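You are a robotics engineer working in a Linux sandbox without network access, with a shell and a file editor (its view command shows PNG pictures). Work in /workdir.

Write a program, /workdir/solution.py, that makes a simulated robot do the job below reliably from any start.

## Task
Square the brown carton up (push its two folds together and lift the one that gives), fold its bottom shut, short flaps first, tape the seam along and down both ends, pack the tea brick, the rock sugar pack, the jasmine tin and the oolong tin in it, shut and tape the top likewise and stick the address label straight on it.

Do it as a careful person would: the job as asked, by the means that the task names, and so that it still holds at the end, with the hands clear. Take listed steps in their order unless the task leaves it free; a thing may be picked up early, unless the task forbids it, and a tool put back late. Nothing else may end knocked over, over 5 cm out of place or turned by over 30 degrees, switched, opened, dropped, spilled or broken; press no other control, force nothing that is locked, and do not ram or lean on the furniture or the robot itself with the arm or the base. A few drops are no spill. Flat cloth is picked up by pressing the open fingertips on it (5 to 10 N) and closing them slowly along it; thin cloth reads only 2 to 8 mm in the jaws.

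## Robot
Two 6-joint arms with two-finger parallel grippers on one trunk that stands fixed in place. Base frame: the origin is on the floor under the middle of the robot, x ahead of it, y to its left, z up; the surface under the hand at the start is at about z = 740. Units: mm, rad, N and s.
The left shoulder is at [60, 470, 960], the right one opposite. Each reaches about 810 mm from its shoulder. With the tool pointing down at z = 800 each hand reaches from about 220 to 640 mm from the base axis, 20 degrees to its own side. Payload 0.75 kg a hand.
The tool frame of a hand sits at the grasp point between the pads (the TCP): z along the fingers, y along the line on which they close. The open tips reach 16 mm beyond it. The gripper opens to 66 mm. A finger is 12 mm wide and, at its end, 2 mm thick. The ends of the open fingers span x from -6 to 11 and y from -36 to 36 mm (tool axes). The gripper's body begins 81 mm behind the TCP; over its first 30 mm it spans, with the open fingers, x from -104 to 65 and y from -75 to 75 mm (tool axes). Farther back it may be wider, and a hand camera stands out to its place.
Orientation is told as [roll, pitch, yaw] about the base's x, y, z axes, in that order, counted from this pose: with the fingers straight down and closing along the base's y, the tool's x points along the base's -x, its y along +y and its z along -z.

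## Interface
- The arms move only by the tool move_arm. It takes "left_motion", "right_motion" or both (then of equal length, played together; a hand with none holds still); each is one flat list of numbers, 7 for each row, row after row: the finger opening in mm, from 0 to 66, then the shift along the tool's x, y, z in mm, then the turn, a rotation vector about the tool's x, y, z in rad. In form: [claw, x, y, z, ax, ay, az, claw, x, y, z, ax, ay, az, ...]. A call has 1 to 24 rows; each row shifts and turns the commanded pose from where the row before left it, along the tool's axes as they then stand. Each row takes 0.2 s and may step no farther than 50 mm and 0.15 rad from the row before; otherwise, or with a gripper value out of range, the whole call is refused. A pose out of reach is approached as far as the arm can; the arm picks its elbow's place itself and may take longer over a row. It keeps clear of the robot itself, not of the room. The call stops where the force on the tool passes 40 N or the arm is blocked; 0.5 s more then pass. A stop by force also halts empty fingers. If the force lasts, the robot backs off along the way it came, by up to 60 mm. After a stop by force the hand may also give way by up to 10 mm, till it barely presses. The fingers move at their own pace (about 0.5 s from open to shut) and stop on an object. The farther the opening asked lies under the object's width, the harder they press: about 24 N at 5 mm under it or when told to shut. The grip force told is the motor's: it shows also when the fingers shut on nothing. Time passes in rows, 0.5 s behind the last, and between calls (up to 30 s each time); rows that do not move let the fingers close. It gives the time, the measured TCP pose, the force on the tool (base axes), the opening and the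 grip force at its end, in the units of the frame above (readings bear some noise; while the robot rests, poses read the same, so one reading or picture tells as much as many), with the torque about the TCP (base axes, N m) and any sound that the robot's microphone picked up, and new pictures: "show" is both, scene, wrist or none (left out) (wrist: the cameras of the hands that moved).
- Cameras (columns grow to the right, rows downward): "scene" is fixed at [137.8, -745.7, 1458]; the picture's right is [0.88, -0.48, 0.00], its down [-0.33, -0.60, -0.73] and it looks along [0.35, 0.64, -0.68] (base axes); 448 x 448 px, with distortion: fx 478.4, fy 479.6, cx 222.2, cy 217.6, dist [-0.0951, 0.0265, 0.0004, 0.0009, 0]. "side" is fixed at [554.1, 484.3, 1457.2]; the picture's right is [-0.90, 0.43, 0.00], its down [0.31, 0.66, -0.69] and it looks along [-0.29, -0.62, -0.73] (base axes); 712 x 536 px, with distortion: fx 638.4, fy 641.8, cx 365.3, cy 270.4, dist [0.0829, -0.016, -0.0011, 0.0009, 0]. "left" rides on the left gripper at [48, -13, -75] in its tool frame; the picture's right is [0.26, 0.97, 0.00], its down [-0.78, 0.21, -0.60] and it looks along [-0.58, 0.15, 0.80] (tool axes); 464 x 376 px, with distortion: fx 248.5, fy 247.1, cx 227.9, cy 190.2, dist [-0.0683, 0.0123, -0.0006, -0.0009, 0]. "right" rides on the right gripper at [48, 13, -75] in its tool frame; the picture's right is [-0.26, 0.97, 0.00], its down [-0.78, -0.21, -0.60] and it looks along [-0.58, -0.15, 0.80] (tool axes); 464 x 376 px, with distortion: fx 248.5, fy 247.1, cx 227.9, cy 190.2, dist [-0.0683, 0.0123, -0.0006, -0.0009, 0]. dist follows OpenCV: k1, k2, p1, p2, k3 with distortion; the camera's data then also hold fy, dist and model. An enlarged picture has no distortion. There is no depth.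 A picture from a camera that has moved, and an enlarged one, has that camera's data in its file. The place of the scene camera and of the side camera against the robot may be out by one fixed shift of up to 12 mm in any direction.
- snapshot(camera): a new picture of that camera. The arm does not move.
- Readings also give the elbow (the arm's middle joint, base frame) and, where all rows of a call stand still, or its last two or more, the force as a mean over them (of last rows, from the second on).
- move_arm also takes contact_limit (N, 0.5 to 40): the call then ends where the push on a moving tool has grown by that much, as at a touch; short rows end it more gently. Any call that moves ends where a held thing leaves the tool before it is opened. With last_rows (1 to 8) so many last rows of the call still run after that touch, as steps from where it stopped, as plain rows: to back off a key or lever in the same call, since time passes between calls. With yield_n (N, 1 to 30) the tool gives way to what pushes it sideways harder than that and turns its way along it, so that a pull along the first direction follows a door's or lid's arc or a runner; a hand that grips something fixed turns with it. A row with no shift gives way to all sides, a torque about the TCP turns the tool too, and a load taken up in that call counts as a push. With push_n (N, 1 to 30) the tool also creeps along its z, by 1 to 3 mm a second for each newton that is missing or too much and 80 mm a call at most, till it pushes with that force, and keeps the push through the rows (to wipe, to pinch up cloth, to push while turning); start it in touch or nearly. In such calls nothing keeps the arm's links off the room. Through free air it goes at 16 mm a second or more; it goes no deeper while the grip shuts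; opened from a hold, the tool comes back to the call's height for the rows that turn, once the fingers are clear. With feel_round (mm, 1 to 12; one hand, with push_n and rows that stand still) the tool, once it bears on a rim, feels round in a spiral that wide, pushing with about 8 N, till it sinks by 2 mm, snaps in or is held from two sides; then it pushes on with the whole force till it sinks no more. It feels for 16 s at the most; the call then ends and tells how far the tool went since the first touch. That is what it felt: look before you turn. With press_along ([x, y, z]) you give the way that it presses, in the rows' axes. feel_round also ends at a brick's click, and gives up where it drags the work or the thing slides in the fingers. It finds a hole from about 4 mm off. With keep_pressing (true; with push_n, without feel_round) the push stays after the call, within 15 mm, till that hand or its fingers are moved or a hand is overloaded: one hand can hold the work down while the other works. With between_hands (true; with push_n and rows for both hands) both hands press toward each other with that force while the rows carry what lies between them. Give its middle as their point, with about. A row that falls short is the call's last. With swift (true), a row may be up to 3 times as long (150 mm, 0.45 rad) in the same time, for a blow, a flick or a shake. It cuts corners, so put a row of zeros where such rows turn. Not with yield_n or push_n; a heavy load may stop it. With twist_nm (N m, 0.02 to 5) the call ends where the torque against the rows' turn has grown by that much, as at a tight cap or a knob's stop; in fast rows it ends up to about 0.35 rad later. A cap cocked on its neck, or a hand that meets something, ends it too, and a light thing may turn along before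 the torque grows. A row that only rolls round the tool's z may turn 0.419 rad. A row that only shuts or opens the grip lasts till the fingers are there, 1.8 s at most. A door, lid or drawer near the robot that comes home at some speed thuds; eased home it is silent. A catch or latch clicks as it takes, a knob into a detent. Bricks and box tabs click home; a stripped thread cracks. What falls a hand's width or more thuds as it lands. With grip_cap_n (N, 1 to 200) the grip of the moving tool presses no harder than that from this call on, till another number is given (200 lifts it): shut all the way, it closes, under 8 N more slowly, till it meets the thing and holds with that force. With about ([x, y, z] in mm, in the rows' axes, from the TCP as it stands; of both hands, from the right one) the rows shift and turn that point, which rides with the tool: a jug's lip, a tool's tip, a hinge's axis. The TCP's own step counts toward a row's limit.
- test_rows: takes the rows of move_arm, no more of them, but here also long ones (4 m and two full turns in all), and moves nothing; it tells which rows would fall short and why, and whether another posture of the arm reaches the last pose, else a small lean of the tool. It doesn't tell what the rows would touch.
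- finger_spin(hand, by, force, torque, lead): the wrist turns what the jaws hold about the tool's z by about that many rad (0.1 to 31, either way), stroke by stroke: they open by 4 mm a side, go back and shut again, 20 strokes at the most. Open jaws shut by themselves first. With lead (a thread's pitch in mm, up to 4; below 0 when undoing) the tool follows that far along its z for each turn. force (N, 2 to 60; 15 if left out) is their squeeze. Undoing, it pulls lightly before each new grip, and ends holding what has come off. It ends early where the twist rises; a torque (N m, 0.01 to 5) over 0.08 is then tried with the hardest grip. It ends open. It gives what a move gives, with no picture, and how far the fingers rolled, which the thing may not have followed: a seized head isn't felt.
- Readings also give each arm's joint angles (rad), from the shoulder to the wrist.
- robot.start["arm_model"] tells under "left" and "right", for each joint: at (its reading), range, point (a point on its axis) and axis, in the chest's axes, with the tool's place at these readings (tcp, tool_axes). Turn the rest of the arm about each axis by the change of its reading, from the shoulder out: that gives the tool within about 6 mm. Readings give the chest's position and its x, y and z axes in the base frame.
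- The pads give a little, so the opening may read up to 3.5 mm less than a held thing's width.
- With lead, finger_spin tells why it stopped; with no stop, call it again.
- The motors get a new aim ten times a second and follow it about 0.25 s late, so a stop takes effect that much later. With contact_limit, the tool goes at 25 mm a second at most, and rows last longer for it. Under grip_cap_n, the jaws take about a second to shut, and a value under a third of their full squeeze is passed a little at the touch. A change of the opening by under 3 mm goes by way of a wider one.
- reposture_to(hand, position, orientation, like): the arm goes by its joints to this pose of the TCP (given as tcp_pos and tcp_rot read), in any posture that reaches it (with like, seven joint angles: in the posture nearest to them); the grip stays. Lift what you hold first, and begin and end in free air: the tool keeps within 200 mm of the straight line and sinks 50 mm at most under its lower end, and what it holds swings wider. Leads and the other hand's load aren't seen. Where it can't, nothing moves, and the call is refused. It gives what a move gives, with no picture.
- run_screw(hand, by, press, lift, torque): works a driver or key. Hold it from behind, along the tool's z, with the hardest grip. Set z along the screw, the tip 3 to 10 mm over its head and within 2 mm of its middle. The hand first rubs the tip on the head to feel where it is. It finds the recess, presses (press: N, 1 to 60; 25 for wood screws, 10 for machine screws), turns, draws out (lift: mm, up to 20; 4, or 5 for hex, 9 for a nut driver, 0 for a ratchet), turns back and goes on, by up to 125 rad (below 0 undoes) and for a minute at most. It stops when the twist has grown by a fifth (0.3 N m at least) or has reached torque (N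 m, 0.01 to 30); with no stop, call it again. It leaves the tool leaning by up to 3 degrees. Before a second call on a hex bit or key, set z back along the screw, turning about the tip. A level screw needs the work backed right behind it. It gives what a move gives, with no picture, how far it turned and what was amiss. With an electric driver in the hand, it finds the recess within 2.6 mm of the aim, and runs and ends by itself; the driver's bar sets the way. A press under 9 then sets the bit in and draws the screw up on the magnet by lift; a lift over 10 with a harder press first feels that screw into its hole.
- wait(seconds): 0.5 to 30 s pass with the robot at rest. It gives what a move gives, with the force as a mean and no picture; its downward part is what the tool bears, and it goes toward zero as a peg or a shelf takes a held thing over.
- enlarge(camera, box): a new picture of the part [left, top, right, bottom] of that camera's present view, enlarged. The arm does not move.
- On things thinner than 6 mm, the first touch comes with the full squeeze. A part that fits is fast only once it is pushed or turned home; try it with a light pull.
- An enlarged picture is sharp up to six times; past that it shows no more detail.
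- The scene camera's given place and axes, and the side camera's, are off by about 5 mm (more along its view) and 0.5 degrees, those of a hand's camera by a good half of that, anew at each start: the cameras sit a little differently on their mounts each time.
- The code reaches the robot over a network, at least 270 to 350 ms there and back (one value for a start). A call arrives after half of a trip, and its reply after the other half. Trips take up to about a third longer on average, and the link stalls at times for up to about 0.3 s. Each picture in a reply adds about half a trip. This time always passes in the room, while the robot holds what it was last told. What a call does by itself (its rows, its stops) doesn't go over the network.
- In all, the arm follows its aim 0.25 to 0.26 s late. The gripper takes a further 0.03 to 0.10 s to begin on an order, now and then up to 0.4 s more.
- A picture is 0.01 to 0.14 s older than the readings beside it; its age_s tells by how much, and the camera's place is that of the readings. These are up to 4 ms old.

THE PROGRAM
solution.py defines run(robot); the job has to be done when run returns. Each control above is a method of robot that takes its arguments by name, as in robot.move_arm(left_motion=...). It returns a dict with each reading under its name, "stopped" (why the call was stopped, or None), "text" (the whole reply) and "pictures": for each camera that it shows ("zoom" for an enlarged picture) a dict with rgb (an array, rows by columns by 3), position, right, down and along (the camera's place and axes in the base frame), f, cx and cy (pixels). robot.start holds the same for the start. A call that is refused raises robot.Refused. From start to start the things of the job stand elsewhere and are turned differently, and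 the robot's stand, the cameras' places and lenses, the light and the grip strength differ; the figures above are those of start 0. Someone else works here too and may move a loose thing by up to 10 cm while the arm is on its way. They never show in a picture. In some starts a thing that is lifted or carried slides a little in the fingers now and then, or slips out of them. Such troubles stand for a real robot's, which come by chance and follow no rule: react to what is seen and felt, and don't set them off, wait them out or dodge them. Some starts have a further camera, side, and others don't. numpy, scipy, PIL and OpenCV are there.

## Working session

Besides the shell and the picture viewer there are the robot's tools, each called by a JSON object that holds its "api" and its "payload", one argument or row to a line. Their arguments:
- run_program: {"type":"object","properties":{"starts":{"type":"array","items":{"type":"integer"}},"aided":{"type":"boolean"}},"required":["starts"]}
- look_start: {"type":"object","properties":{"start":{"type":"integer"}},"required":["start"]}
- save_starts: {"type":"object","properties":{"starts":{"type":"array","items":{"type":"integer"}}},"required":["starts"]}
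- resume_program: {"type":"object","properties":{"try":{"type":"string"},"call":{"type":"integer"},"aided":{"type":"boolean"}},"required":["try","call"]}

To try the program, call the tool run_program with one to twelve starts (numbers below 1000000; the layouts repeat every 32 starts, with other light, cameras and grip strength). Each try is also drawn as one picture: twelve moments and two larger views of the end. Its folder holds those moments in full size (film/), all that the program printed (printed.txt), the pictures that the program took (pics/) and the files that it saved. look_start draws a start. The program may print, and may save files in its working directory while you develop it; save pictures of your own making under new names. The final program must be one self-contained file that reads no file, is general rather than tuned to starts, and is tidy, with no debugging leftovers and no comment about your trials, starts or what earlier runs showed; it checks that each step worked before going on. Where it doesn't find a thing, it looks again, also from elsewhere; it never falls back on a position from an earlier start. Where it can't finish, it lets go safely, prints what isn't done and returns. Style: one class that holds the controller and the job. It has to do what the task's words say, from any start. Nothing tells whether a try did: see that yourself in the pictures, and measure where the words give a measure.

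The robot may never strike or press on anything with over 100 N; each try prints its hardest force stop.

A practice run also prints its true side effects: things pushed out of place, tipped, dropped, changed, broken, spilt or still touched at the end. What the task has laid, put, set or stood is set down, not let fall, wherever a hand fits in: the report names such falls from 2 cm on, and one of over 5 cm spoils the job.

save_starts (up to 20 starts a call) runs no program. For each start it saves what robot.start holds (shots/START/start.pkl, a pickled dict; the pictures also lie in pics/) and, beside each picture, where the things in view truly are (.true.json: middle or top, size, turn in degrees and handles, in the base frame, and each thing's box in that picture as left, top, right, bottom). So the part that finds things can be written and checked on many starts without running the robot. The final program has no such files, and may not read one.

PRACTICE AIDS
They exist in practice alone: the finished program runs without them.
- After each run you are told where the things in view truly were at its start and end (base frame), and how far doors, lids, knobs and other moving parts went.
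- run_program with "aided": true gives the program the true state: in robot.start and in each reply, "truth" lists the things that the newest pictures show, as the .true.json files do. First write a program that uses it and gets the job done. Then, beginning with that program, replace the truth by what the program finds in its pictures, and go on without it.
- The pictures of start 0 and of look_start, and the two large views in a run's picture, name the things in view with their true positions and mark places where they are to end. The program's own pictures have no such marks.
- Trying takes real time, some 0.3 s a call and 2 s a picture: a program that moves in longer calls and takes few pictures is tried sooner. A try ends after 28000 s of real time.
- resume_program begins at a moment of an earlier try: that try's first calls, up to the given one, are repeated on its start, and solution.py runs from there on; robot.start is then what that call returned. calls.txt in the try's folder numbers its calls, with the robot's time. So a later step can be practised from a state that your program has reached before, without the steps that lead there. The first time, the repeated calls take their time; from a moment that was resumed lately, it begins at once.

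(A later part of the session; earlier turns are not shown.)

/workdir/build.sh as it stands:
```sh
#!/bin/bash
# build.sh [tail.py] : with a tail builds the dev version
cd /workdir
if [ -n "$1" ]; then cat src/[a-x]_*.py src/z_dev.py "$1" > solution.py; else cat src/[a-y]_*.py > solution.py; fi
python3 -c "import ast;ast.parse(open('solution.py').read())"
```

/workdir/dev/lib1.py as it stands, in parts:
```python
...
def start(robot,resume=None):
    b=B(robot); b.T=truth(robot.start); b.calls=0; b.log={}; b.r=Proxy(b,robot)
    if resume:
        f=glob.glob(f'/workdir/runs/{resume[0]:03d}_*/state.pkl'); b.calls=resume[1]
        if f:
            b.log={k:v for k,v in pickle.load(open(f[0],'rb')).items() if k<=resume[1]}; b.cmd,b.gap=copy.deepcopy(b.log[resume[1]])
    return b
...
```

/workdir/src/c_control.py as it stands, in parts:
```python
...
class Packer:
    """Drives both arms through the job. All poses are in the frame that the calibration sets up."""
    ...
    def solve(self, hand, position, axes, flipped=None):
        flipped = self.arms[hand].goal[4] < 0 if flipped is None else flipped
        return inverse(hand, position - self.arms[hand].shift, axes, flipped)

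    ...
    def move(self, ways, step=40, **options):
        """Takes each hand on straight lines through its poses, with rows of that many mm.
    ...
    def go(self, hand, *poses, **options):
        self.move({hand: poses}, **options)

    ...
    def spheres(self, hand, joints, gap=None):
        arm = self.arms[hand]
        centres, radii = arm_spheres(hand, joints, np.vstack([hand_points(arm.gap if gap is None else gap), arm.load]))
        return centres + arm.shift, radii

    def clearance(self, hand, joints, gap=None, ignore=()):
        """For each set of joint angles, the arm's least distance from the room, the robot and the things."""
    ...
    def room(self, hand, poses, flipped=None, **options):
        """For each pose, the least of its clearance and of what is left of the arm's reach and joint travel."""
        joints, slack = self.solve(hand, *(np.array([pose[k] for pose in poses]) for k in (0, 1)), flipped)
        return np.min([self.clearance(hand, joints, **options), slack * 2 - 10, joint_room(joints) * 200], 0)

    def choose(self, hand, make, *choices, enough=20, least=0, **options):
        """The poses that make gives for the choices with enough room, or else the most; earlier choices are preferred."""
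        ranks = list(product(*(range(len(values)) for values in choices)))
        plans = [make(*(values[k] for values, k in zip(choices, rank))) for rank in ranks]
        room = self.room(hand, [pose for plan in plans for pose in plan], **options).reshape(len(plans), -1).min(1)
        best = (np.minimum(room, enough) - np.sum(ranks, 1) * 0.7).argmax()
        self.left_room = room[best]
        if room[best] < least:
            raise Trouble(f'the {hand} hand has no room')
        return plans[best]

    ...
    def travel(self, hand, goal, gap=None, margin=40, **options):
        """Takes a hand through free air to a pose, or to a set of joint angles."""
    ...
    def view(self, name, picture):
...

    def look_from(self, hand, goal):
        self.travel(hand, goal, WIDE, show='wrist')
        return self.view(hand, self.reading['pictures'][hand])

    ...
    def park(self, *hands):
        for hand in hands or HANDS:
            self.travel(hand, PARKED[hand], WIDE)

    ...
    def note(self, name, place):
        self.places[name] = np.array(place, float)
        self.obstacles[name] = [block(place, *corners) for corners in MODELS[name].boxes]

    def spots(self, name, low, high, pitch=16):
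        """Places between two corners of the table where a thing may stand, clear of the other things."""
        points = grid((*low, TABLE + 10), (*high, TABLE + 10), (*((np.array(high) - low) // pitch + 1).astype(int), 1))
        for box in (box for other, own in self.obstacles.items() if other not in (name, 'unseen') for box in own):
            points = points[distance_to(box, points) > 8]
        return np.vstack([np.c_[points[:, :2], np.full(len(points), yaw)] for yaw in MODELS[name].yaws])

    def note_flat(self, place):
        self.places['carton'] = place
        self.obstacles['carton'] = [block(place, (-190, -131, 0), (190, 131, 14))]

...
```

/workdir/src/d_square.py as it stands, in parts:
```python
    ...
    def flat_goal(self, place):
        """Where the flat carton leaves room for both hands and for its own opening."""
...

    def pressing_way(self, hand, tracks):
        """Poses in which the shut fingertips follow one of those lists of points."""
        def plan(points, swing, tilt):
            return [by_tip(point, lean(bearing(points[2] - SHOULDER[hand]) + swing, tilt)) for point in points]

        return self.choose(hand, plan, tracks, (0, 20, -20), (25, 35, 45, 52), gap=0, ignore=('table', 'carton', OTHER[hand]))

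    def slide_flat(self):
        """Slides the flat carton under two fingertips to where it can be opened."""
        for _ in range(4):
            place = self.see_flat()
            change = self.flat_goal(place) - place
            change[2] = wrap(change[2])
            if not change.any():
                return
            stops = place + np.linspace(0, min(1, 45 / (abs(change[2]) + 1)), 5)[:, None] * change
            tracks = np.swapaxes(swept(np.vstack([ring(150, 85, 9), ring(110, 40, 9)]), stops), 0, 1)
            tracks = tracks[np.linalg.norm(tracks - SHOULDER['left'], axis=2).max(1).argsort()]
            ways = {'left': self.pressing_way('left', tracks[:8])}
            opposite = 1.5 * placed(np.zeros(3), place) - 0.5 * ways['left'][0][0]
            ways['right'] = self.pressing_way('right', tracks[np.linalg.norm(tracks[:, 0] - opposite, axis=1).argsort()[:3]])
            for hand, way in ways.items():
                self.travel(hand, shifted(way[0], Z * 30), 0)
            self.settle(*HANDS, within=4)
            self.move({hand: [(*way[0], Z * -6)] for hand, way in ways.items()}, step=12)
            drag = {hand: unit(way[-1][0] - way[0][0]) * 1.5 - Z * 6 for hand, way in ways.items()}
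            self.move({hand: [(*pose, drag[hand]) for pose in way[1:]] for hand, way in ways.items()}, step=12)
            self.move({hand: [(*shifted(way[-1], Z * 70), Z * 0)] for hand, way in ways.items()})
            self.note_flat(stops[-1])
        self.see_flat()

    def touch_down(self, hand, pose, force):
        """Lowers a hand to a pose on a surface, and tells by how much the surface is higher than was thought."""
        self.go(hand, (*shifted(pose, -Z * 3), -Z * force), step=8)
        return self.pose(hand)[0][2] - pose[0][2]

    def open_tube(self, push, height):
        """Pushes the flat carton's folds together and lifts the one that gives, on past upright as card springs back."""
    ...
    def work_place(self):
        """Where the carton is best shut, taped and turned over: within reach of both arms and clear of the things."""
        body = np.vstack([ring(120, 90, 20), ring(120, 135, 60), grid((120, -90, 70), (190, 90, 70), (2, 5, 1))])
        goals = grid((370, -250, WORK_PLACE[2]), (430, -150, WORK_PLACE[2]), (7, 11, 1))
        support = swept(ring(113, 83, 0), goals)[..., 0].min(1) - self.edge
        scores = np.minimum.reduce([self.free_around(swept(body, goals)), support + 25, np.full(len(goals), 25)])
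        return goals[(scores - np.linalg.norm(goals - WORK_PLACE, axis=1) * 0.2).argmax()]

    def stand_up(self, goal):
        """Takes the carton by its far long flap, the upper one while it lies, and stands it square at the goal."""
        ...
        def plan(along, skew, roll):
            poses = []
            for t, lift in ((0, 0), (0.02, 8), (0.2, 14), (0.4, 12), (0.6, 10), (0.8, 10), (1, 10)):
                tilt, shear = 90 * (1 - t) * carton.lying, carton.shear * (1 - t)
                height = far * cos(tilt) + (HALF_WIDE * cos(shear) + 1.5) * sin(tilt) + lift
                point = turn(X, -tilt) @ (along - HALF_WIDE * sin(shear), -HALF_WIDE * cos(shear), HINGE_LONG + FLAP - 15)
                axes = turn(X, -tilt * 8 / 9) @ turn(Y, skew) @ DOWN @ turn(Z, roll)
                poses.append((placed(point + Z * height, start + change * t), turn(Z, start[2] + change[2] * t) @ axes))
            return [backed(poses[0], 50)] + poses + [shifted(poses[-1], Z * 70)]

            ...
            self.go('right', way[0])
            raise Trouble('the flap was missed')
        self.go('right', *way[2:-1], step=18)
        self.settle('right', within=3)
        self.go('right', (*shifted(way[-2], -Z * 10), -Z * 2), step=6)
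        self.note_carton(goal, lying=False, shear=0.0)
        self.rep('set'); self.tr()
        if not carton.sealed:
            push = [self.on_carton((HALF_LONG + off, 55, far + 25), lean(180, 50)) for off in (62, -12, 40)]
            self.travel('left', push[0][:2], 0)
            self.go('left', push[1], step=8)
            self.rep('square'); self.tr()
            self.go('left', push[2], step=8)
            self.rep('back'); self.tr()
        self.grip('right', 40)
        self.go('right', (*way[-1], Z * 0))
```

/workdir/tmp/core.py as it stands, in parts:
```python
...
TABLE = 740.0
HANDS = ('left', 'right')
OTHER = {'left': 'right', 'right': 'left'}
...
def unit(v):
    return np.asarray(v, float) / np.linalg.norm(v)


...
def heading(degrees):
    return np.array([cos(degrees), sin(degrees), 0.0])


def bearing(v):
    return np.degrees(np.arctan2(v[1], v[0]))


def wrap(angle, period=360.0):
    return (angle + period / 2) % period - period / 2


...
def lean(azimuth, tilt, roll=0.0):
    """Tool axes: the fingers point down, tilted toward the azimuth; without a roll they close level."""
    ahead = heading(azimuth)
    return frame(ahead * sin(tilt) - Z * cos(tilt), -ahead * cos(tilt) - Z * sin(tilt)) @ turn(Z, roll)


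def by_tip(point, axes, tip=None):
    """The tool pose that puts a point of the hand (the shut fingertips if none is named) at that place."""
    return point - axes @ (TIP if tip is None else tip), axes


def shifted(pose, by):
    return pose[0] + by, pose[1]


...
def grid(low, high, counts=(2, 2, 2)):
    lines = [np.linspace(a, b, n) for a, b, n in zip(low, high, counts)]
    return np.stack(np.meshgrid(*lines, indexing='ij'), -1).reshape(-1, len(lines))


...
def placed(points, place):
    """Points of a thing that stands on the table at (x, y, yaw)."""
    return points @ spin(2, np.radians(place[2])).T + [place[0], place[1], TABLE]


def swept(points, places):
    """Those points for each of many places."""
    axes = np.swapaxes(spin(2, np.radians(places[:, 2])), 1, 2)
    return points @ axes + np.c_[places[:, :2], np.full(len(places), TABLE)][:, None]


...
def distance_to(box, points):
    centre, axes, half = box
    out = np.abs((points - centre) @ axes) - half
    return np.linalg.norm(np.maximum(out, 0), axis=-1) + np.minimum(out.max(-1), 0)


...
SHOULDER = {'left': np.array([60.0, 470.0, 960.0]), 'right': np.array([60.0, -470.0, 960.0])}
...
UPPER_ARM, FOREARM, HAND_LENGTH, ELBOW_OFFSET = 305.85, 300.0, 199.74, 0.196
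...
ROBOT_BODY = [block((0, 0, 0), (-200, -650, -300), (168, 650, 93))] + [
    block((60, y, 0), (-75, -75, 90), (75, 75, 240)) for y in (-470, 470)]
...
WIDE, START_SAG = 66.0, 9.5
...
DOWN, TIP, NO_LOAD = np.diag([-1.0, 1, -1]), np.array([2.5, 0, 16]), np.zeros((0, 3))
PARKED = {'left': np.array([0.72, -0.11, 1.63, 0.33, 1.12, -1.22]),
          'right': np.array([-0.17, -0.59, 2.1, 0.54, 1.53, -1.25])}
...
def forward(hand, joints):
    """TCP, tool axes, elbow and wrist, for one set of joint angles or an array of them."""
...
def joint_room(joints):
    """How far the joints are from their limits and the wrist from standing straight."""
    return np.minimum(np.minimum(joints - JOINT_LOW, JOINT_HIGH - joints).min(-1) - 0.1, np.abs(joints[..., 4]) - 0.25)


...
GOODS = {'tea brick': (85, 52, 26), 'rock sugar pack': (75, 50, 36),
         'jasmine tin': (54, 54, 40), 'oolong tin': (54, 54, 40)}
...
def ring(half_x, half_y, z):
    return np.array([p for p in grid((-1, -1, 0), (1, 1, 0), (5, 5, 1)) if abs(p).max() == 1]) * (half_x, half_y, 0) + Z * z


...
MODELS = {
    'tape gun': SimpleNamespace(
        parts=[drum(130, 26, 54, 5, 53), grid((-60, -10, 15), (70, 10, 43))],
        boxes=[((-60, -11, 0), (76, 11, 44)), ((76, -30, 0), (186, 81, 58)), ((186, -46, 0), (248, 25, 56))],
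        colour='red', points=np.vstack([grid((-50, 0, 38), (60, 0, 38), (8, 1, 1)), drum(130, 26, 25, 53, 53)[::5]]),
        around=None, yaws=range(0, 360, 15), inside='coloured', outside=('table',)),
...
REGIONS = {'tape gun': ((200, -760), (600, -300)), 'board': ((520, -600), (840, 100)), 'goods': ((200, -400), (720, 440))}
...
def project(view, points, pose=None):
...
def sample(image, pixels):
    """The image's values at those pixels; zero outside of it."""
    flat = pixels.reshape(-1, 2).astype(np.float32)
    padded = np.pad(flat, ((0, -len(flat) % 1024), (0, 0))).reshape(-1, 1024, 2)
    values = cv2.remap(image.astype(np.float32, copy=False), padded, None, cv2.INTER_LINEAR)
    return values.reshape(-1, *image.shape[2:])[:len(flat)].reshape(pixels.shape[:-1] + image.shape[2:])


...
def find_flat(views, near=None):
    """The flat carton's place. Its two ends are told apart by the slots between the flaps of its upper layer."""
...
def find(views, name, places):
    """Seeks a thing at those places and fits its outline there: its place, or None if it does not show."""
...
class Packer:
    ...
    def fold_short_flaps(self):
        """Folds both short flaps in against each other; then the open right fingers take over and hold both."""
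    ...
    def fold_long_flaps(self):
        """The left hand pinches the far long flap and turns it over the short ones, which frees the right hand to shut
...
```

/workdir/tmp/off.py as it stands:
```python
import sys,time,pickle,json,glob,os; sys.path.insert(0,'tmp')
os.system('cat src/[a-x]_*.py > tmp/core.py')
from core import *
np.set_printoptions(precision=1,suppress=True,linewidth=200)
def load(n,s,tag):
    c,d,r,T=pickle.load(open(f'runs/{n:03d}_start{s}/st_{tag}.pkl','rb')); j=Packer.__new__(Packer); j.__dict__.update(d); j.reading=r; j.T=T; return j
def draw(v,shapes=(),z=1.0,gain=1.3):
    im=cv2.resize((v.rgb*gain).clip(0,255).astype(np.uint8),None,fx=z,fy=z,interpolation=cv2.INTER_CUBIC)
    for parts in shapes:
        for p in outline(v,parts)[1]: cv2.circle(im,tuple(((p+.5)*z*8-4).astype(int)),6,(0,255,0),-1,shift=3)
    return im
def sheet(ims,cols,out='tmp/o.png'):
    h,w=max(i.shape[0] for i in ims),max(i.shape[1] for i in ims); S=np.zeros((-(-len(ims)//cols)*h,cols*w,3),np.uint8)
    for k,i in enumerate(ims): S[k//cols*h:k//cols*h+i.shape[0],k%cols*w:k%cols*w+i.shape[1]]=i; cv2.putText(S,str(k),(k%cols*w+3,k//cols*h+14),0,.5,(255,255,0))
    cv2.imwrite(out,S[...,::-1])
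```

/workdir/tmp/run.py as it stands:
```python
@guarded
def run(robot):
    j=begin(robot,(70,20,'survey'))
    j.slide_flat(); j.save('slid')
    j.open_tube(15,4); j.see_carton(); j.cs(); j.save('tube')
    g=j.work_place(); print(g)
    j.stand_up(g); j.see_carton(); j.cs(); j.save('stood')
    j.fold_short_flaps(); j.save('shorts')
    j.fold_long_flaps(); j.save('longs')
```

View /workdir/tmp/lay0.png

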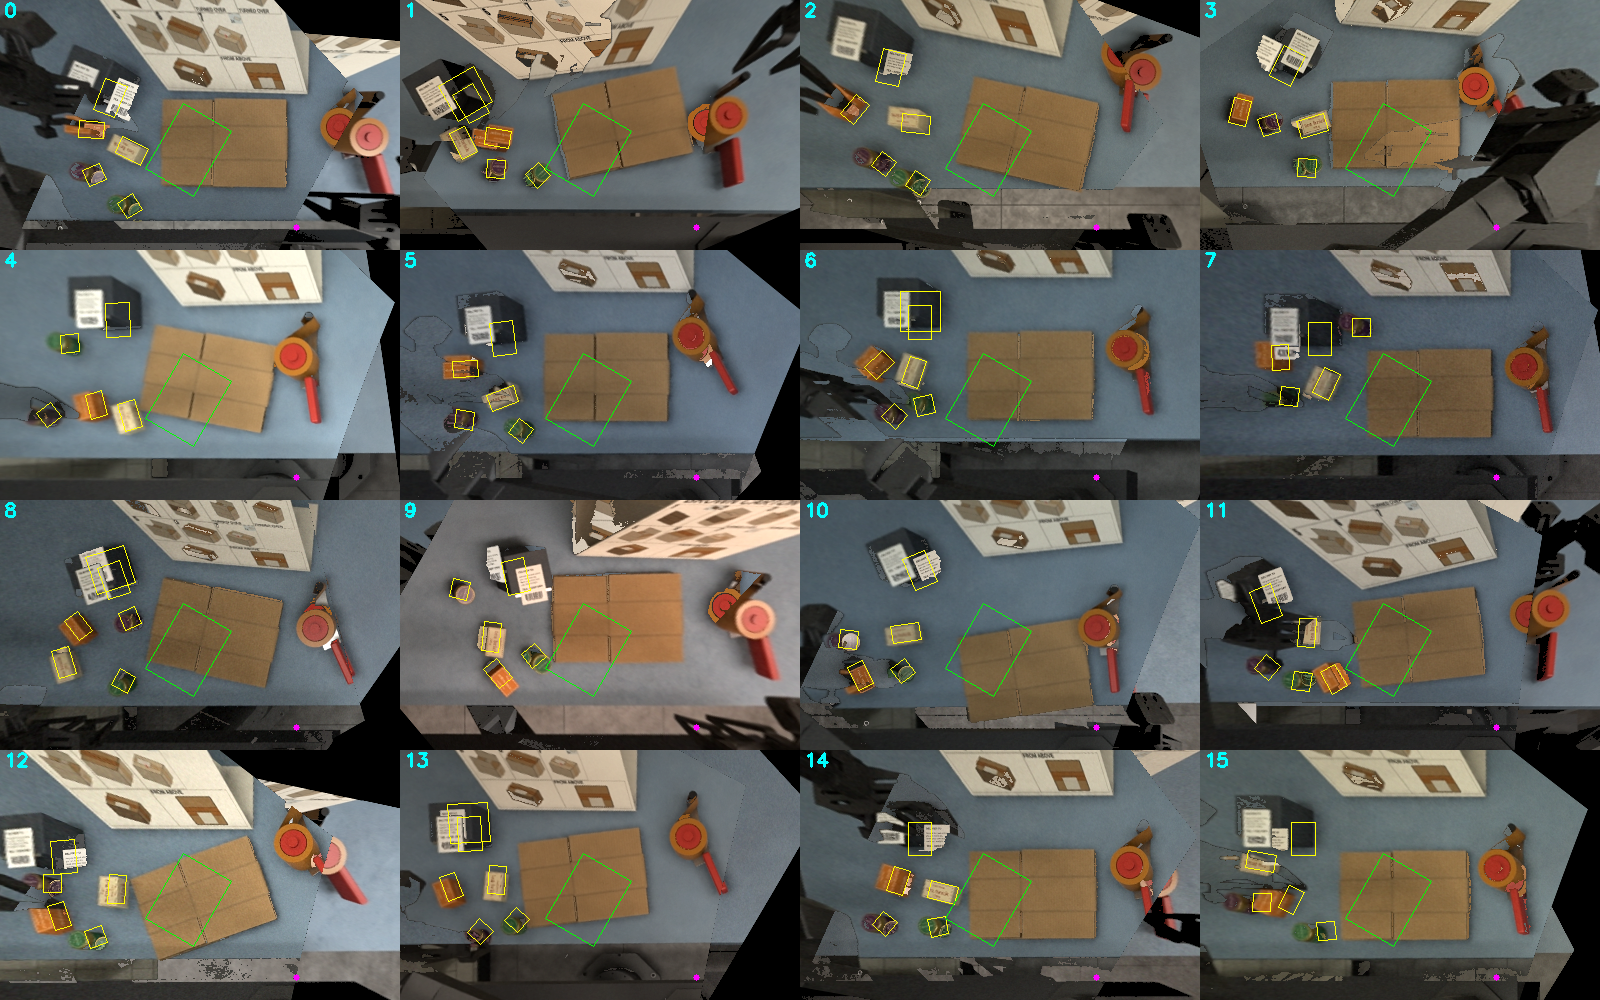

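```bash
cd /workdir; cat > tmp/mklay.py <<'E'
from off import *
LAY=pickle.load(open('tmp/lay.pkl','rb')); OUT={}
class R: pass
for s in range(32):
    r=R(); r.start=pickle.load(open(f'shots/{s}/start.pkl','rb')); j=Packer(r); T=LAY[s]; P={}
    views=[j.view(n,r.start['pictures'][n]) for n in j.fixed]
    c=T['brown carton']; P['carton']=np.r_[(np.array(c['centre'])+heading(c['yaw'])*80)[:2],c['yaw']]
    for n in GOODS:
        if n in T: P[n]=np.r_[T[n]['centre'][:2],T[n]['yaw']]
    if 'address label' in T: P['label']=np.r_[T['address label']['centre'][:2],wrap(T['address label']['yaw']+90,180)]
    if 'red tape gun' in T: t=T['red tape gun']; P['tape gun']=np.r_[t['handles'][0][:2],t['yaw']]
    j.note_flat(P['carton'])
    for n in P:
        if n!='carton': j.note(n,P[n])
    for n in MODELS:
        if n not in P:
            p=find(views,n,j.spots(n,*REGIONS.get(n,REGIONS['goods'])))
            if p is not None: P[n]=p; j.note(n,p)
    points = grid((150, -650, TABLE), (330, 350, TABLE), (37, 40, 1)).reshape(37, 40, 3)
    shown = sum(sample(view.masks['table'], project(view, points)) for view in views).sum(1)
    e= points[np.argmax(shown > shown.max() / 2), 0, 0]
    OUT[s]=(P,e); print(s,e,[n for n in MODELS if n not in P],P.get('board'),P.get('label'),P.get('tape gun'),P['carton'])
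pickle.dump(OUT,open('tmp/lay2.pkl','wb'))
E
python3 tmp/mklay.py
```

```text
0 190.0 [] [ 574.6 -298.4   -0.6] [556.  89. -22.] [ 329.5 -667.6   15.4] [ 420.6 -256.   -91. ]
1 220.0 [] [ 643.1 -138.6    7.2] [539. 207.  30.] [ 338.6 -538.9    6.7] [ 490.6 -252.3  -78. ]
2 290.0 [] [ 726.9 -159.1  -12.5] [647. 147. -13.] [ 505.9 -562.2   -6.4] [ 443.  -265.9 -103. ]
3 290.0 [] [ 763.1 -210.5   -5.1] [652. 158. -27.] [ 473.2 -510.2   32.3] [ 470. -170.  -90.]Traceback (most recent call last):
  File "/workdir/tmp/mklay.py", line 7, in <module>
    c=T['brown carton']; P['carton']=np.r_[(np.array(c['centre'])+heading(c['yaw'])*80)[:2],c['yaw']]
      ~^^^^^^^^^^^^^^^^
KeyError: 'brown carton'
```

```bash
cd /workdir; python3 - <<'E'
s=open('tmp/mklay.py').read()
s=s.replace("""    c=T['brown carton']; P['carton']=np.r_[(np.array(c['centre'])+heading(c['yaw'])*80)[:2],c['yaw']]
""","""    if 'brown carton' in T: c=T['brown carton']; P['carton']=np.r_[(np.array(c['centre'])+heading(c['yaw'])*80)[:2],c['yaw']]
    else: P['carton']=find_flat(views)
""")
open('tmp/mklay.py','w').write(s)
E
python3 tmp/mklay.py
```

```text
0 190.0 [] [ 574.6 -298.4   -0.6] [556.  89. -22.] [ 329.5 -667.6   15.4] [ 420.6 -256.   -91. ]
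1 220.0 [] [ 643.1 -138.6    7.2] [539. 207.  30.] [ 338.6 -538.9    6.7] [ 490.6 -252.3  -78. ]
2 290.0 [] [ 726.9 -159.1  -12.5] [647. 147. -13.] [ 505.9 -562.2   -6.4] [ 443.  -265.9 -103. ]
3 290.0 [] [ 763.1 -210.5   -5.1] [652. 158. -27.] [ 473.2 -510.2   32.3] [ 470. -170.  -90.]
4 240.0 [] [ 701.8 -315.5   -2. ] [640.  66.   2.] [ 402.3 -535.3    9.4] [ 478.2 -210.8 -100.2]
5 245.0 [] [ 727. -251.   -1.] [585. 110.   7.] [ 466.6 -562.5   28.5] [ 461.6 -193.   -91. ]
6 280.0 [] [ 763.2 -306.9    0.1] [633.  60.   0.] [ 403.6 -629.7   10. ] [ 470. -270.  -90.]
7 240.0 [] [ 717.4 -300.6    0.1] [583.  60.   0.] [ 362.  -623.    10.5] [ 420. -270.  -90.]
8 235.0 [] [ 662.2 -311.8   -3.8] [609.  78.  18.] [ 374.  -616.2   23.9] [ 463.4 -219.3 -102. ]
9 235.0 [] [ 675.2 -310.1   -1.1] [620.  72.  12.] [ 391.9 -624.5   16.6] [ 502.4 -227.   -89. ]
10 240.0 [] [ 706.2 -339.3    6. ] [639.  60.  23.] [ 336.3 -525.6    5.9] [ 340.1 -255.2  -82. ]
11 240.0 [] [ 633.9 -269.2   13.2] [539. 222.  21.] [ 366.2 -592.4   -5.9] [ 432.7 -228.4  -83. ]
12 240.0 [] [ 626.8 -113.6   -0.3] [528. 228.   5.] [ 445.4 -573.5   30.6] [ 413.  -189.6  -71. ]
13 270.0 [] [683.5 -86.3  -0.8] [598. 211.   3.] [ 467.8 -526.6   19.7] [ 484.4 -132.6  -84. ]
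14 235.0 [] [ 715.1 -312.7    1.4] [583.  60.   0.] [ 356.8 -628.9    8.5] [ 420. -270.  -90.]
15 240.0 [] [ 719.9 -236.1   -2.1] [583. 110.   0.] [ 362.  -575.1   10.3] [ 420. -220.  -90.]
16 275.0 [] [ 742. -111.   -3.] [644. 178.  21.] [ 439.5 -535.6   -0.1] [ 445.7 -195.1  -72. ]
17 290.0 [] [ 769.  -303.1   -0.4] [633.  60.   0.] [ 413.  -621.2   10. ] [ 420. -238.  -90.]
18 285.0 [] [ 727.1 -192.8    4.5] [679. 142.  -4.] [ 418.9 -508.7   -3.7] [ 459.4 -163.8  -92.7]
19 240.0 [] [ 713.  -200.6    0.3] [583. 160.   0.] [ 360.7 -521.2   10.7] [ 439.4 -172.8  -94. ]
20 230.0 [] [ 705.6 -268.6    3.5] [606.  90. -37.] [ 416.7 -582.   349. ] [ 490.2 -247.1 -119. ]
21 285.0 [] [ 749.6 -133.9   -1.3] [639. 155.  31.] [ 406.  -489.1   -2.4] [ 433.7 -195.4  -83. ]
22 210.0 [] [ 669.3 -187.4   -5.1] [514. 261.   1.] [ 399.1 -520.1   -5.7] [ 424.4 -225.5   -9.1]
23 235.0 [] [ 719.  -297.3   -0.4] [583.  60.   0.] [ 360.1 -622.3   10.3] [ 420. -270.  -90.]
24 230.0 [] [ 714.6 -250.4    0.2] [583. 110.   0.] [ 356.4 -577.9   10.3] [ 420. -220.  -90.]
25 290.0 [] [ 694.9 -186.8   -2. ] [584. 128.  -2.] [ 406.9 -547.     7.5] [ 492.3 -194.4  -97. ]
26 235.0 [] [ 657.9 -443.2    8.7] [523.  42.  34.] [ 355.3 -641.8    5.1] [ 497.4 -280.6  -76. ]
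27 240.0 [] [ 651.4 -296.    -6.1] [610. 133.  -5.] [ 347.9 -610.1    1. ] [ 405.6 -255.8  -86. ]
28 235.0 [] [ 711.9 -213.8   -3.2] [619. 153. -30.] [ 407.1 -563.3   30. ] [ 479.  -187.6 -109. ]
29 245.0 [] [ 667.9 -222.7   -0.6] [529. 144. -19.] [ 384.2 -584.4   17. ] [ 381.4 -219.5  -73. ]
30 240.0 [] [ 698.8 -119.4   -2.4] [600. 211. -36.] [ 431.6 -483.4   10.9] [ 423.4 -130.1 -123. ]
31 250.0 [] [ 687.  -205.9   -2. ] [617. 237.  21.] [ 393.4 -427.5    2. ] [ 434.6 -155.6  -62. ]
```

```bash
cd /workdir; cat > tmp/dry.py <<'E'
from off import *
import traceback
LAY2=pickle.load(open('tmp/lay2.pkl','rb'))
class Null:
    def __getattr__(s,k): return lambda *a,**k:None
class Dry(Packer):
    def __init__(s,n):
        s.arms={h:SimpleNamespace(offset=np.zeros(6),shift=np.zeros(3),gap=WIDE,tip=TIP,load=NO_LOAD,goal=PARKED[h],trim=np.zeros(6),force=np.zeros(3),ordered=PARKED[h]) for h in HANDS}
        s.places,s.obstacles,s.sounds={}, {}, []; s.robot=Null(); s.fixed=['scene']
        s.carton=SimpleNamespace(lying=True,sealed=False,shear=0.0,flaps=[0]*4); s.random=np.random.default_rng(0)
        P,s.edge=LAY2[n]; s.note_flat(P['carton'])
        for k in P:
            if k!='carton': s.note(k,P[k])
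        s.home=dict(s.places); s.worst={}; s.stage=''; s.held=set(); s.log=[]; s.setup()
    def setup(s): pass
    def told_joints(s,h): return s.arms[h].goal
    def order(s,h,q,f): return q
    def play(s,tracks,**o):
        for h,t in tracks.items():
            a=s.arms[h]; Q=np.vstack([np.linspace(p,q,3)[1:] for p,q in zip([a.ordered]+list(t[:-1]),t)]); a.ordered=t[-1]
            c,r=s.spheres(h,Q); fn=sys._getframe(); names=[]
            while fn: names.append(fn.f_code.co_name); fn=fn.f_back
            st=[n for n in names if n not in('play','move','go','shift','grip','park','touch_down','grasp','look_at','look_from')]
            st=st[0] if st[0]!='travel' else 'travel/'+st[1]
            for k,b in list(s.obstacles.items())+[('body',ROBOT_BODY)]:
                if k!='carton' and k not in s.held:
                    d=min((distance_to(x,c)-r).min() for x in b); key=(st,h[0],k); s.worst[key]=min(s.worst.get(key,99),d)
            key=(st,h[0],'joint'); s.worst[key]=min(s.worst.get(key,99),(joint_room(Q).min()+.1)*100)
            key=(st,h[0],'reach'); s.worst[key]=min(s.worst.get(key,99),(UPPER_ARM+FOREARM-np.linalg.norm(forward(h,Q)[3]-SHOULDER[h],axis=1)).min())
            key=(st,h[0],'base'); s.worst[key]=min(s.worst.get(key,99),np.linalg.norm((forward(h,Q)[3]-SHOULDER[h])[:,:2],axis=1).min()-175)
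        (c,r),(c2,r2)=[s.spheres(h,s.arms[h].goal) for h in HANDS]; key=(st,'','arms'); s.worst[key]=min(s.worst.get(key,99),(cdist(c,c2)-r[:,None]-r2).min())
    def settle(s,*a,**k): pass
    def opening(s,h): return 3
    def touch_down(s,h,pose,f): s.go(h,pose); return 0
    def see_flat(s): s.park(); return s.places['carton']
    def see_carton(s,hands=HANDS,**k):
        if hands: s.park(*hands)
    def rep(s,*a): pass
    def tr(s,*a): pass
    def show(s,lim=8): return '; '.join('%s %s %s %.0f'%(*k,v) for k,v in s.worst.items() if v<lim)
def each(f,starts=range(32),lim=8,cls=Dry):
    from multiprocessing import Pool
    global _one
    def _one(n):
        j=cls(n); t=time.time(); e=''
        try: e=f(j) or ''
        except Trouble as x: e='!! %s @%s'%(x,[fr.name for fr in traceback.extract_tb(x.__traceback__)][2:5])
        return '%d %s | %s'%(n,e,j.show(lim))
    _one.__qualname__='_one'
    with Pool(2) as p:
        for r in p.imap(_one,starts): print(r)
E
cat > tmp/d1.py <<'E'
from dry import *
def f(j):
    j.slide_flat(); a=j.places['carton']; j.open_tube(15,4); g=j.work_place(); j.stand_up(g); r=j.left_room; j.see_carton(); j.fold_short_flaps(); j.fold_long_flaps(); return '%s %s %.0f'%(a.round(),g.round(),r)
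each(f,lim=6)
E
python3 - <<'E'
s=open('/workdir/src/d_square.py').read()
s=s.replace("self.pressing_way('left', tracks[:8])","self.pressing_way('left', tracks[:16])")
s=s.replace("tracks, (0, 20, -20), (25, 35, 45, 52), gap=0","tracks, (0, 20, -20, 40), (25, 35, 45, 52), gap=0")
open('/workdir/src/d_square.py','w').write(s)
E
OMP_NUM_THREADS=1 python3 tmp/d1.py
```

```text
0 !! a pose is out of the left arm's reach @['stand_up', 'travel'] | 
1 !! a pose is out of the left arm's reach @['stand_up', 'travel'] | open_tube l jasmine tin 0
2 !! the right hand has no room @['stand_up', 'choose'] | 
3 !! a pose is out of the left arm's reach @['stand_up', 'travel'] | 
4 !! a pose is out of the left arm's reach @['stand_up', 'travel'] | travel/stand_up r base -18; stand_up r base -15
5 !! a pose is out of the left arm's reach @['stand_up', 'travel'] | travel/stand_up r base -8; stand_up r base -5
6 !! a pose is out of the left arm's reach @['stand_up', 'travel'] | 
7 !! a pose is out of the left arm's reach @['stand_up', 'travel'] | 
8 !! a pose is out of the left arm's reach @['stand_up', 'travel'] | 
9 !! a pose is out of the left arm's reach @['stand_up', 'travel'] | 
10 !! a pose is out of the left arm's reach @['stand_up', 'travel'] | 
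11 !! a pose is out of the left arm's reach @['stand_up', 'travel'] | 
12 !! a pose is out of the left arm's reach @['stand_up', 'travel'] | 
13 !! a pose is out of the left arm's reach @['stand_up', 'travel'] | 
14 !! a pose is out of the left arm's reach @['stand_up', 'travel'] | travel/stand_up r base -4; stand_up r base -3
15 !! a pose is out of the left arm's reach @['stand_up', 'travel'] | 
16 !! a pose is out of the left arm's reach @['stand_up', 'travel'] | 
17 !! the right hand has no room @['stand_up', 'choose'] | 
18 !! a pose is out of the left arm's reach @['stand_up', 'travel'] | 
19 !! a pose is out of the left arm's reach @['stand_up', 'travel'] | 
20 !! a pose is out of the left arm's reach @['stand_up', 'travel'] | travel/stand_up r base -20; stand_up r base -19
21 !! a pose is out of the left arm's reach @['stand_up', 'travel'] | 
22 !! a pose is out of the left arm's reach @['stand_up', 'travel'] | 
23 !! a pose is out of the left arm's reach @['stand_up', 'travel'] | travel/stand_up r base 1; stand_up r base 1
24 !! a pose is out of the left arm's reach @['stand_up', 'travel'] | 
25 !! the right hand has no room @['stand_up', 'choose'] | 
26 !! the left hand has no room @['slide_flat', 'pressing_way', 'choose'] | 
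27 !! a pose is out of the left arm's reach @['stand_up', 'travel'] | travel/stand_up r base -7; stand_up r base -8
28 !! a pose is out of the left arm's reach @['stand_up', 'travel'] | open_tube l jasmine tin 5
29 !! a pose is out of the left arm's reach @['stand_up', 'travel'] | 
30 !! a pose is out of the left arm's reach @['stand_up', 'travel'] | 
31 !! a pose is out of the left arm's reach @['stand_up', 'travel'] | open_tube r tape gun 6
```

```bash
cd /workdir; python3 - <<'E'
s=open('/workdir/src/c_control.py').read()
s=s.replace("""        return np.min([self.clearance(hand, joints, **options), slack * 2 - 10, joint_room(joints) * 200], 0)
""","""        off_base = np.linalg.norm((forward(hand, joints)[3] - SHOULDER[hand])[:, :2], axis=1) - 170
        return np.min([self.clearance(hand, joints, **options), slack * 2 - 10, joint_room(joints) * 200, off_base], 0)
""")
s=s.replace("""        self.left_room = room[best]
""","""        self.left_room = room[best], [values[k] for values, k in zip(choices, ranks[best])], plans[best]  # DEV
""")
open('/workdir/src/c_control.py','w').write(s)
s=open('/workdir/src/d_square.py').read()
s=s.replace("lean(180, 50)) for off in (62, -12, 40)]","lean(180, 33)) for off in (62, -12, 40)]")
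open('/workdir/src/d_square.py','w').write(s)
s=open('/workdir/tmp/dry.py').read()
s=s.replace("    def rep(s,*a): pass","""    def why(s,h,poses,gap=None,flipped=None):
        for p in poses:
            q,sl=s.solve(h,p[0],p[1],flipped); c,r=s.spheres(h,q,gap)
            D={k:min((distance_to(x,c)-r).min() for x in b) for k,b in list(s.obstacles.items())+[('body',ROBOT_BODY)]}; D['table']=(c[:,2]-r).min()-TABLE
            c2,r2=s.spheres(OTHER[h],s.arms[OTHER[h]].goal); D['other']=(cdist(c,c2)-r[:,None]-r2).min()
            print(p[0].round(),q.round(2).tolist(),'slack %.0f jr %.2f base %.0f'%(sl,joint_room(q),np.linalg.norm((forward(h,q)[3]-SHOULDER[h])[:2])),{k:round(v) for k,v in D.items() if v<25})
    def rep(s,*a): pass""")
open('/workdir/tmp/dry.py','w').write(s)
E
cat > tmp/d2.py <<'E'
from dry import *
for n in (2,4,20,26):
    j=Dry(n)
    try:
        j.slide_flat(); print(n,j.places['carton']); j.open_tube(15,4); g=j.work_place(); print(g); j.stand_up(g)
    except Trouble as e: print(e)
    print(j.left_room[0],j.left_room[1][-2:] if n==26 else j.left_room[1]); j.why('right' if n!=26 else 'left',j.left_room[2],50 if n!=26 else 0)
E
python3 tmp/d2.py
```

```text
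2 [ 400. -250.  -84.]
[ 410. -170.  110.]
the right hand has no room
-6.17442047618033 [0, -15, 0]
[ 232. -207.  912.] [1.63, 0.23, 2.69, -1.84, 1.34, 1.4] slack 414 jr 0.31 base 192 {'carton': 20, 'body': 17}
[ 278. -190.  904.] [1.41, 0.3, 2.62, -2.06, 1.29, 1.41] slack 393 jr 0.39 base 212 {'carton': -28, 'body': 14}
[ 281. -190.  920.] [1.39, 0.19, 2.62, -2.05, 1.21, 1.33] slack 394 jr 0.38 base 212 {'carton': -16}
[ 312. -189.  986.] [1.16, -0.21, 2.49, -1.78, 0.65, 0.73] slack 358 jr 0.40 base 222 {}
[ 355. -184. 1029.] [0.9, -0.25, 2.18, -0.64, 0.45, -0.52] slack 275 jr 0.20 base 265 {}
[ 401. -173. 1046.] [0.71, -0.06, 1.81, 0.0, 0.78, -1.19] slack 186 jr 0.53 base 338 {}
[ 447. -159. 1035.] [0.61, 0.24, 1.39, 0.18, 1.18, -1.34] slack 104 jr 0.88 base 429 {}
[ 487. -142.  996.] [0.56, 0.63, 0.86, 0.26, 1.59, -1.35] slack 33 jr 0.49 base 525 {}
[ 487. -142. 1066.] [0.56, 0.78, 0.35, 0.27, 1.94, -1.25] slack 2 jr 0.16 base 525 {}
4 [ 380. -250.  -78.]
[ 400. -170.  110.]
the right hand has no room
-2.0874413921985706 [25, -15, 0]
[ 203. -201.  912.] [1.75, 0.22, 2.73, -1.83, 1.35, 1.42] slack 423 jr 0.28 base 182 {'carton': 20, 'body': 17}
[ 247. -178.  904.] [1.51, 0.28, 2.65, -2.06, 1.3, 1.43] slack 403 jr 0.35 base 202 {'carton': -28, 'body': 10}
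[ 250. -178.  920.] [1.49, 0.18, 2.66, -2.06, 1.22, 1.35] slack 403 jr 0.35 base 202 {'carton': -16}
[ 284. -173.  986.] [1.26, -0.23, 2.51, -1.76, 0.66, 0.73] slack 362 jr 0.41 base 217 {}
[ 329. -163. 1029.] [0.99, -0.25, 2.19, -0.68, 0.47, -0.47] slack 277 jr 0.22 base 262 {}
[ 377. -150. 1046.] [0.8, -0.06, 1.81, -0.03, 0.78, -1.12] slack 188 jr 0.53 base 336 {}
[ 425. -135. 1035.] [0.68, 0.23, 1.4, 0.16, 1.16, -1.28] slack 106 jr 0.89 base 427 {}
[ 468. -119.  996.] [0.62, 0.62, 0.88, 0.25, 1.57, -1.29] slack 35 jr 0.50 base 522 {}
[ 468. -119. 1066.] [0.62, 0.74, 0.42, 0.27, 1.89, -1.21] slack 4 jr 0.21 base 522 {}
20 [ 380. -290.  -84.]
[ 400. -190.  110.]
9.538830673378442 [25, -15, 0]
[ 209. -223.  912.] [1.76, 0.22, 2.73, -1.71, 1.37, 1.42] slack 426 jr 0.27 base 180 {'body': 17}
[ 255. -205.  904.] [1.51, 0.28, 2.68, -1.96, 1.33, 1.44] slack 410 jr 0.33 base 194 {'body': 10}
[ 258. -204.  920.] [1.49, 0.17, 2.69, -1.96, 1.26, 1.35] slack 412 jr 0.32 base 194 {}
[ 291. -200.  986.] [1.23, -0.28, 2.55, -1.71, 0.71, 0.71] slack 374 jr 0.45 base 204 {'carton': 0}
[ 334. -191. 1029.] [0.95, -0.31, 2.24, -0.69, 0.48, -0.45] slack 290 jr 0.23 base 246 {'carton': -3}
[ 381. -177. 1046.] [0.75, -0.11, 1.87, -0.02, 0.77, -1.14] slack 200 jr 0.52 base 320 {'carton': 15}
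[ 427. -159. 1035.] [0.64, 0.19, 1.46, 0.17, 1.15, -1.31] slack 118 jr 0.90 base 413 {'carton': 9}
[ 468. -139.  996.] [0.59, 0.57, 0.98, 0.25, 1.53, -1.33] slack 46 jr 0.56 base 511 {'carton': -23}
[ 468. -139. 1066.] [0.59, 0.63, 0.62, 0.26, 1.81, -1.26] slack 14 jr 0.29 base 511 {}
the left hand has no room
-2.7647357967495734 [0, 45]
[ 416. -137.  762.] [1.02, 1.11, 0.93, 0.28, 0.33, -0.35] slack 40 jr 0.01 base 563 {'carton': -5, 'tea brick': 3, 'table': 5}
[ 381. -146.  762.] [1.08, 1.08, 1.0, 0.16, 0.28, -0.2] slack 49 jr 0.03 base 554 {'carton': -5, 'tea brick': 5, 'table': 5}
[ 347. -156.  762.] [1.14, 1.05, 1.06, 0.0, 0.25, -0.0] slack 55 jr -0.00 base 548 {'carton': -5, 'table': 5}
[ 312. -166.  762.] [1.21, 1.04, 1.09, -0.2, 0.24, 0.24] slack 59 jr -0.01 base 544 {'carton': 14, 'table': 5}
[ 278. -177.  762.] [1.27, 1.03, 1.1, -0.39, 0.25, 0.47] slack 61 jr -0.00 base 542 {'body': 7, 'table': 5}
```

```bash
cd /workdir; python3 - <<'E'
s=open('/workdir/src/d_square.py').read()
old=s[s.index("    def pressing_way"):s.index("    def touch_down")]
new='''    def dragging_ways(self, stops):
        """Poses in which the shut fingertips of each hand follow a spot of the flat carton through those places."""
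        def way(hand, spots):
            def plan(points, swing, tilt):
                return [by_tip(point, lean(bearing(points[2] - SHOULDER[hand]) + swing, tilt)) for point in points]

            return self.choose(hand, plan, spots, (0, 20, -20, 40), (25, 35, 45, 52), gap=0,
                               ignore=('table', 'carton', OTHER[hand]))

        tracks = np.swapaxes(swept(np.vstack([ring(150, 85, 9), ring(110, 40, 9)]), stops), 0, 1)
        left = way('left', tracks[np.linalg.norm(tracks - SHOULDER['left'], axis=2).max(1).argsort()[:16]])
        opposite = 1.5 * placed(np.zeros(3), stops[0]) - 0.5 * left[0][0]
        return {'left': left, 'right': way('right', tracks[np.linalg.norm(tracks[:, 0] - opposite, axis=1).argsort()[:3]])}

    def slide_flat(self):
        """Slides the flat carton under two fingertips to where it can be opened."""
        share = 1.0
        for _ in range(5):
            place = self.see_flat()
            change = self.flat_goal(place) - place
            change[2] = wrap(change[2])
            if not change.any():
                return
            stops = place + np.linspace(0, min(share, 45 / (abs(change[2]) + 1)), 5)[:, None] * change
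            try:
                ways, share = self.dragging_ways(stops), 1.0
            except Trouble:
                share /= 2
                continue
            for hand, way in ways.items():
                self.travel(hand, shifted(way[0], Z * 30), 0)
            self.settle(*HANDS, within=4)
            self.move({hand: [(*way[0], Z * -6)] for hand, way in ways.items()}, step=12)
            drag = {hand: unit(way[-1][0] - way[0][0]) * 1.5 - Z * 6 for hand, way in ways.items()}
            self.move({hand: [(*pose, drag[hand]) for pose in way[1:]] for hand, way in ways.items()}, step=12)
            self.move({hand: [(*shifted(way[-1], Z * 70), Z * 0)] for hand, way in ways.items()})
            self.note_flat(stops[-1])
        self.see_flat()

'''
s=s.replace(old,new).replace("[shifted(poses[-1], Z * 70)]","[shifted(poses[-1], Z * 42)]")
open('/workdir/src/d_square.py','w').write(s)
E
sed -i 's/r=j.left_room;/r=j.left_room[0];/' tmp/d1.py; OMP_NUM_THREADS=1 python3 tmp/d1.py
```

```text
0 [ 360. -280.  -90.] [ 380. -180.  110.] 10 | 
1 [ 340. -260.  -84.] [ 400. -170.  110.] 8 | open_tube l jasmine tin 0
2 [ 400. -250.  -84.] [ 410. -170.  110.] 14 | 
3 [ 380. -220.  -96.] [ 410. -170.  110.] 13 | 
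4 [ 380. -250.  -78.] [ 400. -170.  110.] 10 | 
5 [ 380. -240.  -78.] [ 400. -170.  110.] 10 | 
6 [ 400. -260.  -84.] [ 400. -170.  110.] 14 | 
7 [ 380. -250.  -90.] [ 400. -170.  110.] 13 | 
8 [ 360. -260.  -90.] [ 400. -180.  110.] 10 | 
9 [ 380. -270.  -90.] [ 400. -170.  110.] 13 | 
10 [ 380. -200.  -96.] [ 400. -170.  110.] 13 | 
11 [ 400. -270.  -90.] [ 400. -170.  110.] 15 | 
12 [ 400. -220.  -84.] [ 400. -170.  110.] 14 | 
13 [ 400. -220.  -78.] [ 400. -170.  110.] 14 | 
14 [ 380. -310.  -90.] [ 420. -210.  110.] 14 | travel/fold_long_flaps r base -4
15 [ 380. -260.  -90.] [ 400. -170.  110.] 13 | 
16 [ 380. -240.  -90.] [ 400. -170.  110.] 13 | 
17 [ 420. -280.  -90.] [ 410. -170.  110.] 19 | 
18 [ 400. -220.  -84.] [ 400. -170.  110.] 14 | 
19 [ 380. -200.  -90.] [ 400. -170.  110.] 13 | 
20 [ 380. -290.  -84.] [ 400. -190.  110.] 10 | 
21 [ 400. -200.  -90.] [ 400. -170.  110.] 15 | 
22 [ 380. -230.  -90.] [ 400. -170.  110.] 13 | 
23 [ 360. -310.  -90.] [ 400. -170.  110.] 8 | 
24 [ 380. -250.  -90.] [ 400. -170.  110.] 13 | 
25 [ 400. -250.  -84.] [ 410. -170.  110.] 14 | 
26 [ 340. -330.  -84.] [ 410. -210.  110.] 10 | slide_flat l tea brick 3; stand_up r base 5
27 [ 340. -290.  -84.] [ 400. -170.  110.] 8 | 
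28 [ 340. -180.  -78.] [ 400. -170.  110.] 8 | open_tube l jasmine tin 5
29 [ 360. -250.  -90.] [ 400. -170.  110.] 8 | 
30 [ 360. -240.  -96.] [ 400. -170.  110.] 9 | 
31 [ 340. -250.  -96.] [ 400. -170.  110.] 8 | open_tube r tape gun 6
```

```bash
cd /workdir; ./build.sh tmp/run.py
```

```text
(no output)
```

{"api": "resume_program", "payload": {
  "try": "070_start20",
  "call": 32,
  "aided": true
}}

```text
start 20: the program ran to its end; ended at 233 s after 67 calls; force stops 0; side effects: none; picture: runs/072_start20/film.png
truly, at the start (base frame, mm): tea brick middle [459.0, 28.0, 753.0], turned 38.0 degrees; brown carton inside top [494.0, -162.0, 823.0], turned -119.0 degrees; rock sugar pack middle [338.0, 165.0, 758.0], turned -128.0 degrees; jasmine tin middle [342.0, -2.0, 760.0], turned -118.0 degrees; oolong tin middle [432.0, 221.0, 760.0], turned 81.0 degrees; address label middle [606.0, 90.0, 815.0], turned -127.0 degrees; brown carton back bottom flap middle [376.0, -279.0, 751.0], turned to 0.0 degrees (shut 90.0, open 0.0); brown carton front bottom flap middle [453.0, -140.0, 742.0], turned to 0.0 degrees (shut 90.0, open 0.0); brown carton left bottom flap middle [471.0, -115.0, 748.0], turned to 0.0 degrees (shut 90.0, open 0.0); brown carton right bottom flap middle [364.0, -308.0, 745.0], turned to -0.0 degrees (shut 90.0, open 0.0); brown carton back wall middle [456.0, -324.0, 751.0], turned to 178.0 degrees (shut 90.0, open 0.0); brown carton left wall middle [548.0, -157.0, 748.0], turned to 2.0 degrees (shut 90.0, open 0.0); brown carton right wall middle [441.0, -350.0, 745.0], turned to 2.0 degrees (shut 90.0, open 0.0); brown carton back top flap middle [535.0, -368.0, 751.0], turned to 0.0 degrees (shut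 90.0, open 0.0); brown carton front top flap middle [613.0, -228.0, 742.0], turned to 0.0 degrees (shut 90.0, open 0.0); brown carton left top flap middle [624.0, -200.0, 748.0], turned to 0.0 degrees (shut 90.0, open 0.0)
truly, at the end (base frame, mm): brown carton middle [461.0, -175.0, 742.0], turned -82.0 degrees; tea brick middle [459.0, 28.0, 753.0], turned 38.0 degrees; brown carton inside top [417.0, -181.0, 823.0], turned -82.0 degrees; rock sugar pack middle [338.0, 165.0, 758.0], turned -128.0 degrees; jasmine tin middle [342.0, -2.0, 760.0], turned -118.0 degrees; oolong tin middle [432.0, 221.0, 760.0], turned 81.0 degrees; address label middle [606.0, 90.0, 815.0], turned -127.0 degrees; brown carton back bottom flap middle [393.0, -346.0, 751.0], turned to 0.0 degrees (shut 90.0, open 0.0); brown carton right bottom flap middle [401.0, -375.0, 745.0], turned to -0.0 degrees (shut 90.0, open 0.0); brown carton back wall middle [483.0, -333.0, 751.0], turned to 178.0 degrees (shut 90.0, open 0.0); brown carton right wall middle [487.0, -363.0, 745.0], turned to 2.0 degrees (shut 90.0, open 0.0); brown carton front bottom flap middle [371.0, -187.0, 742.0], turned to 0.0 degrees (shut 90.0, open 0.0); brown carton left bottom flap middle [370.0, -157.0, 748.0], turned to 0.2 degrees (shut 90.0, open 0.0)
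truly, parts that move: brown carton back bottom flap turns from 90 (shut) to 0 (open) degrees: 0 at the start, 0 to 0 on the way, 0 at the end; brown carton front bottom flap turns from 90 (shut) to 0 (open) degrees: 0 at the start, 0 to 0 on the way, 0 at the end; brown carton left bottom flap turns from 90 (shut) to 0 (open) degrees: 0 at the start, 0 to 0.4 on the way, 0.2 at the end; brown carton right bottom flap turns from 90 (shut) to 0 (open) degrees: -0 at the start, -0 to -0 on the way, -0 at the end; brown carton back wall turns from 90 (shut) to 0 (open) degrees: 178 at the start, 178 to 178 on the way, 178 at the end; brown carton left wall turns from 90 (shut) to 0 (open) degrees: 2 at the start, 2 to 2.1 on the way, 2 at the end; brown carton right wall turns from 90 (shut) to 0 (open) degrees: 2 at the start, 2 to 2.1 on the way, 2 at the end; brown carton back top flap turns from 90 (shut) to 0 (open) degrees: 0 at the start, 0 to 0 on the way, 0 at the end
[slid call 73 t 176 cpu 6]
82 down l F[-7.  8. 15.] lag[0. 3. 2.] g65 r F[-5. -1. 20.] lag[-2.  0.  2.] g0 
87 hover l F[-8. 10. 17.] lag[-0.  3.  2.] g65 r F[-2.  1. -1.] lag[ 0. -0. -0.] g0 
88 push l F[ 1. 12.  2.] lag[7. 4. 4.] g66 r F[  2. -14.   0.] lag[-1.  0. -0.] g0 
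     (array([ 459., -181.,  742.]), -83.0, 0) LW=2
89 lift l F[ 3. 10. -0.] lag[6. 2. 6.] g66 r F[  5. -14.  -3.] lag[-1.  0.  0.] g0 
     (array([ 458., -182.,  748.]), -82.0, 4) LW=2
91 40 l F[-1.  6. 14.] lag[5. 3. 5.] g66 r F[  1. -13.   1.] lag[  1. -24.   1.] g0 
     (array([ 457., -178.,  770.]), -82.0, 15) LW=2
99  seen [ 460.3 -193.9  -81.6  -11.4    0.    43.6    1.     0. ] agree 0.33 true-seen None
        (array([ 461., -175.,  742.]), -82.0, 0) LW=2
[tube call 99 t 231 cpu 7]
[ 400. -190.  110.]
Traceback (most recent call last):
  File "solution.py", line 1311, in run
    f(robot)
    ~^^^^^^^
  File "solution.py", line 1322, in run
    j.stand_up(g); j.see_carton(); j.cs(); j.save('stood')
    ~~~~~~~~~~^^^
  File "solution.py", line 1147, in stand_up
    way = self.choose('right', plan, (0, 25, 50), (0, -15, 15, -30, 30), (0, 180), gap=50, ignore=('carton',))
  File "solution.py", line 740, in choose
    raise Trouble(f'the {hand} hand has no room')
<run_path>.Trouble: the right hand has no room
```

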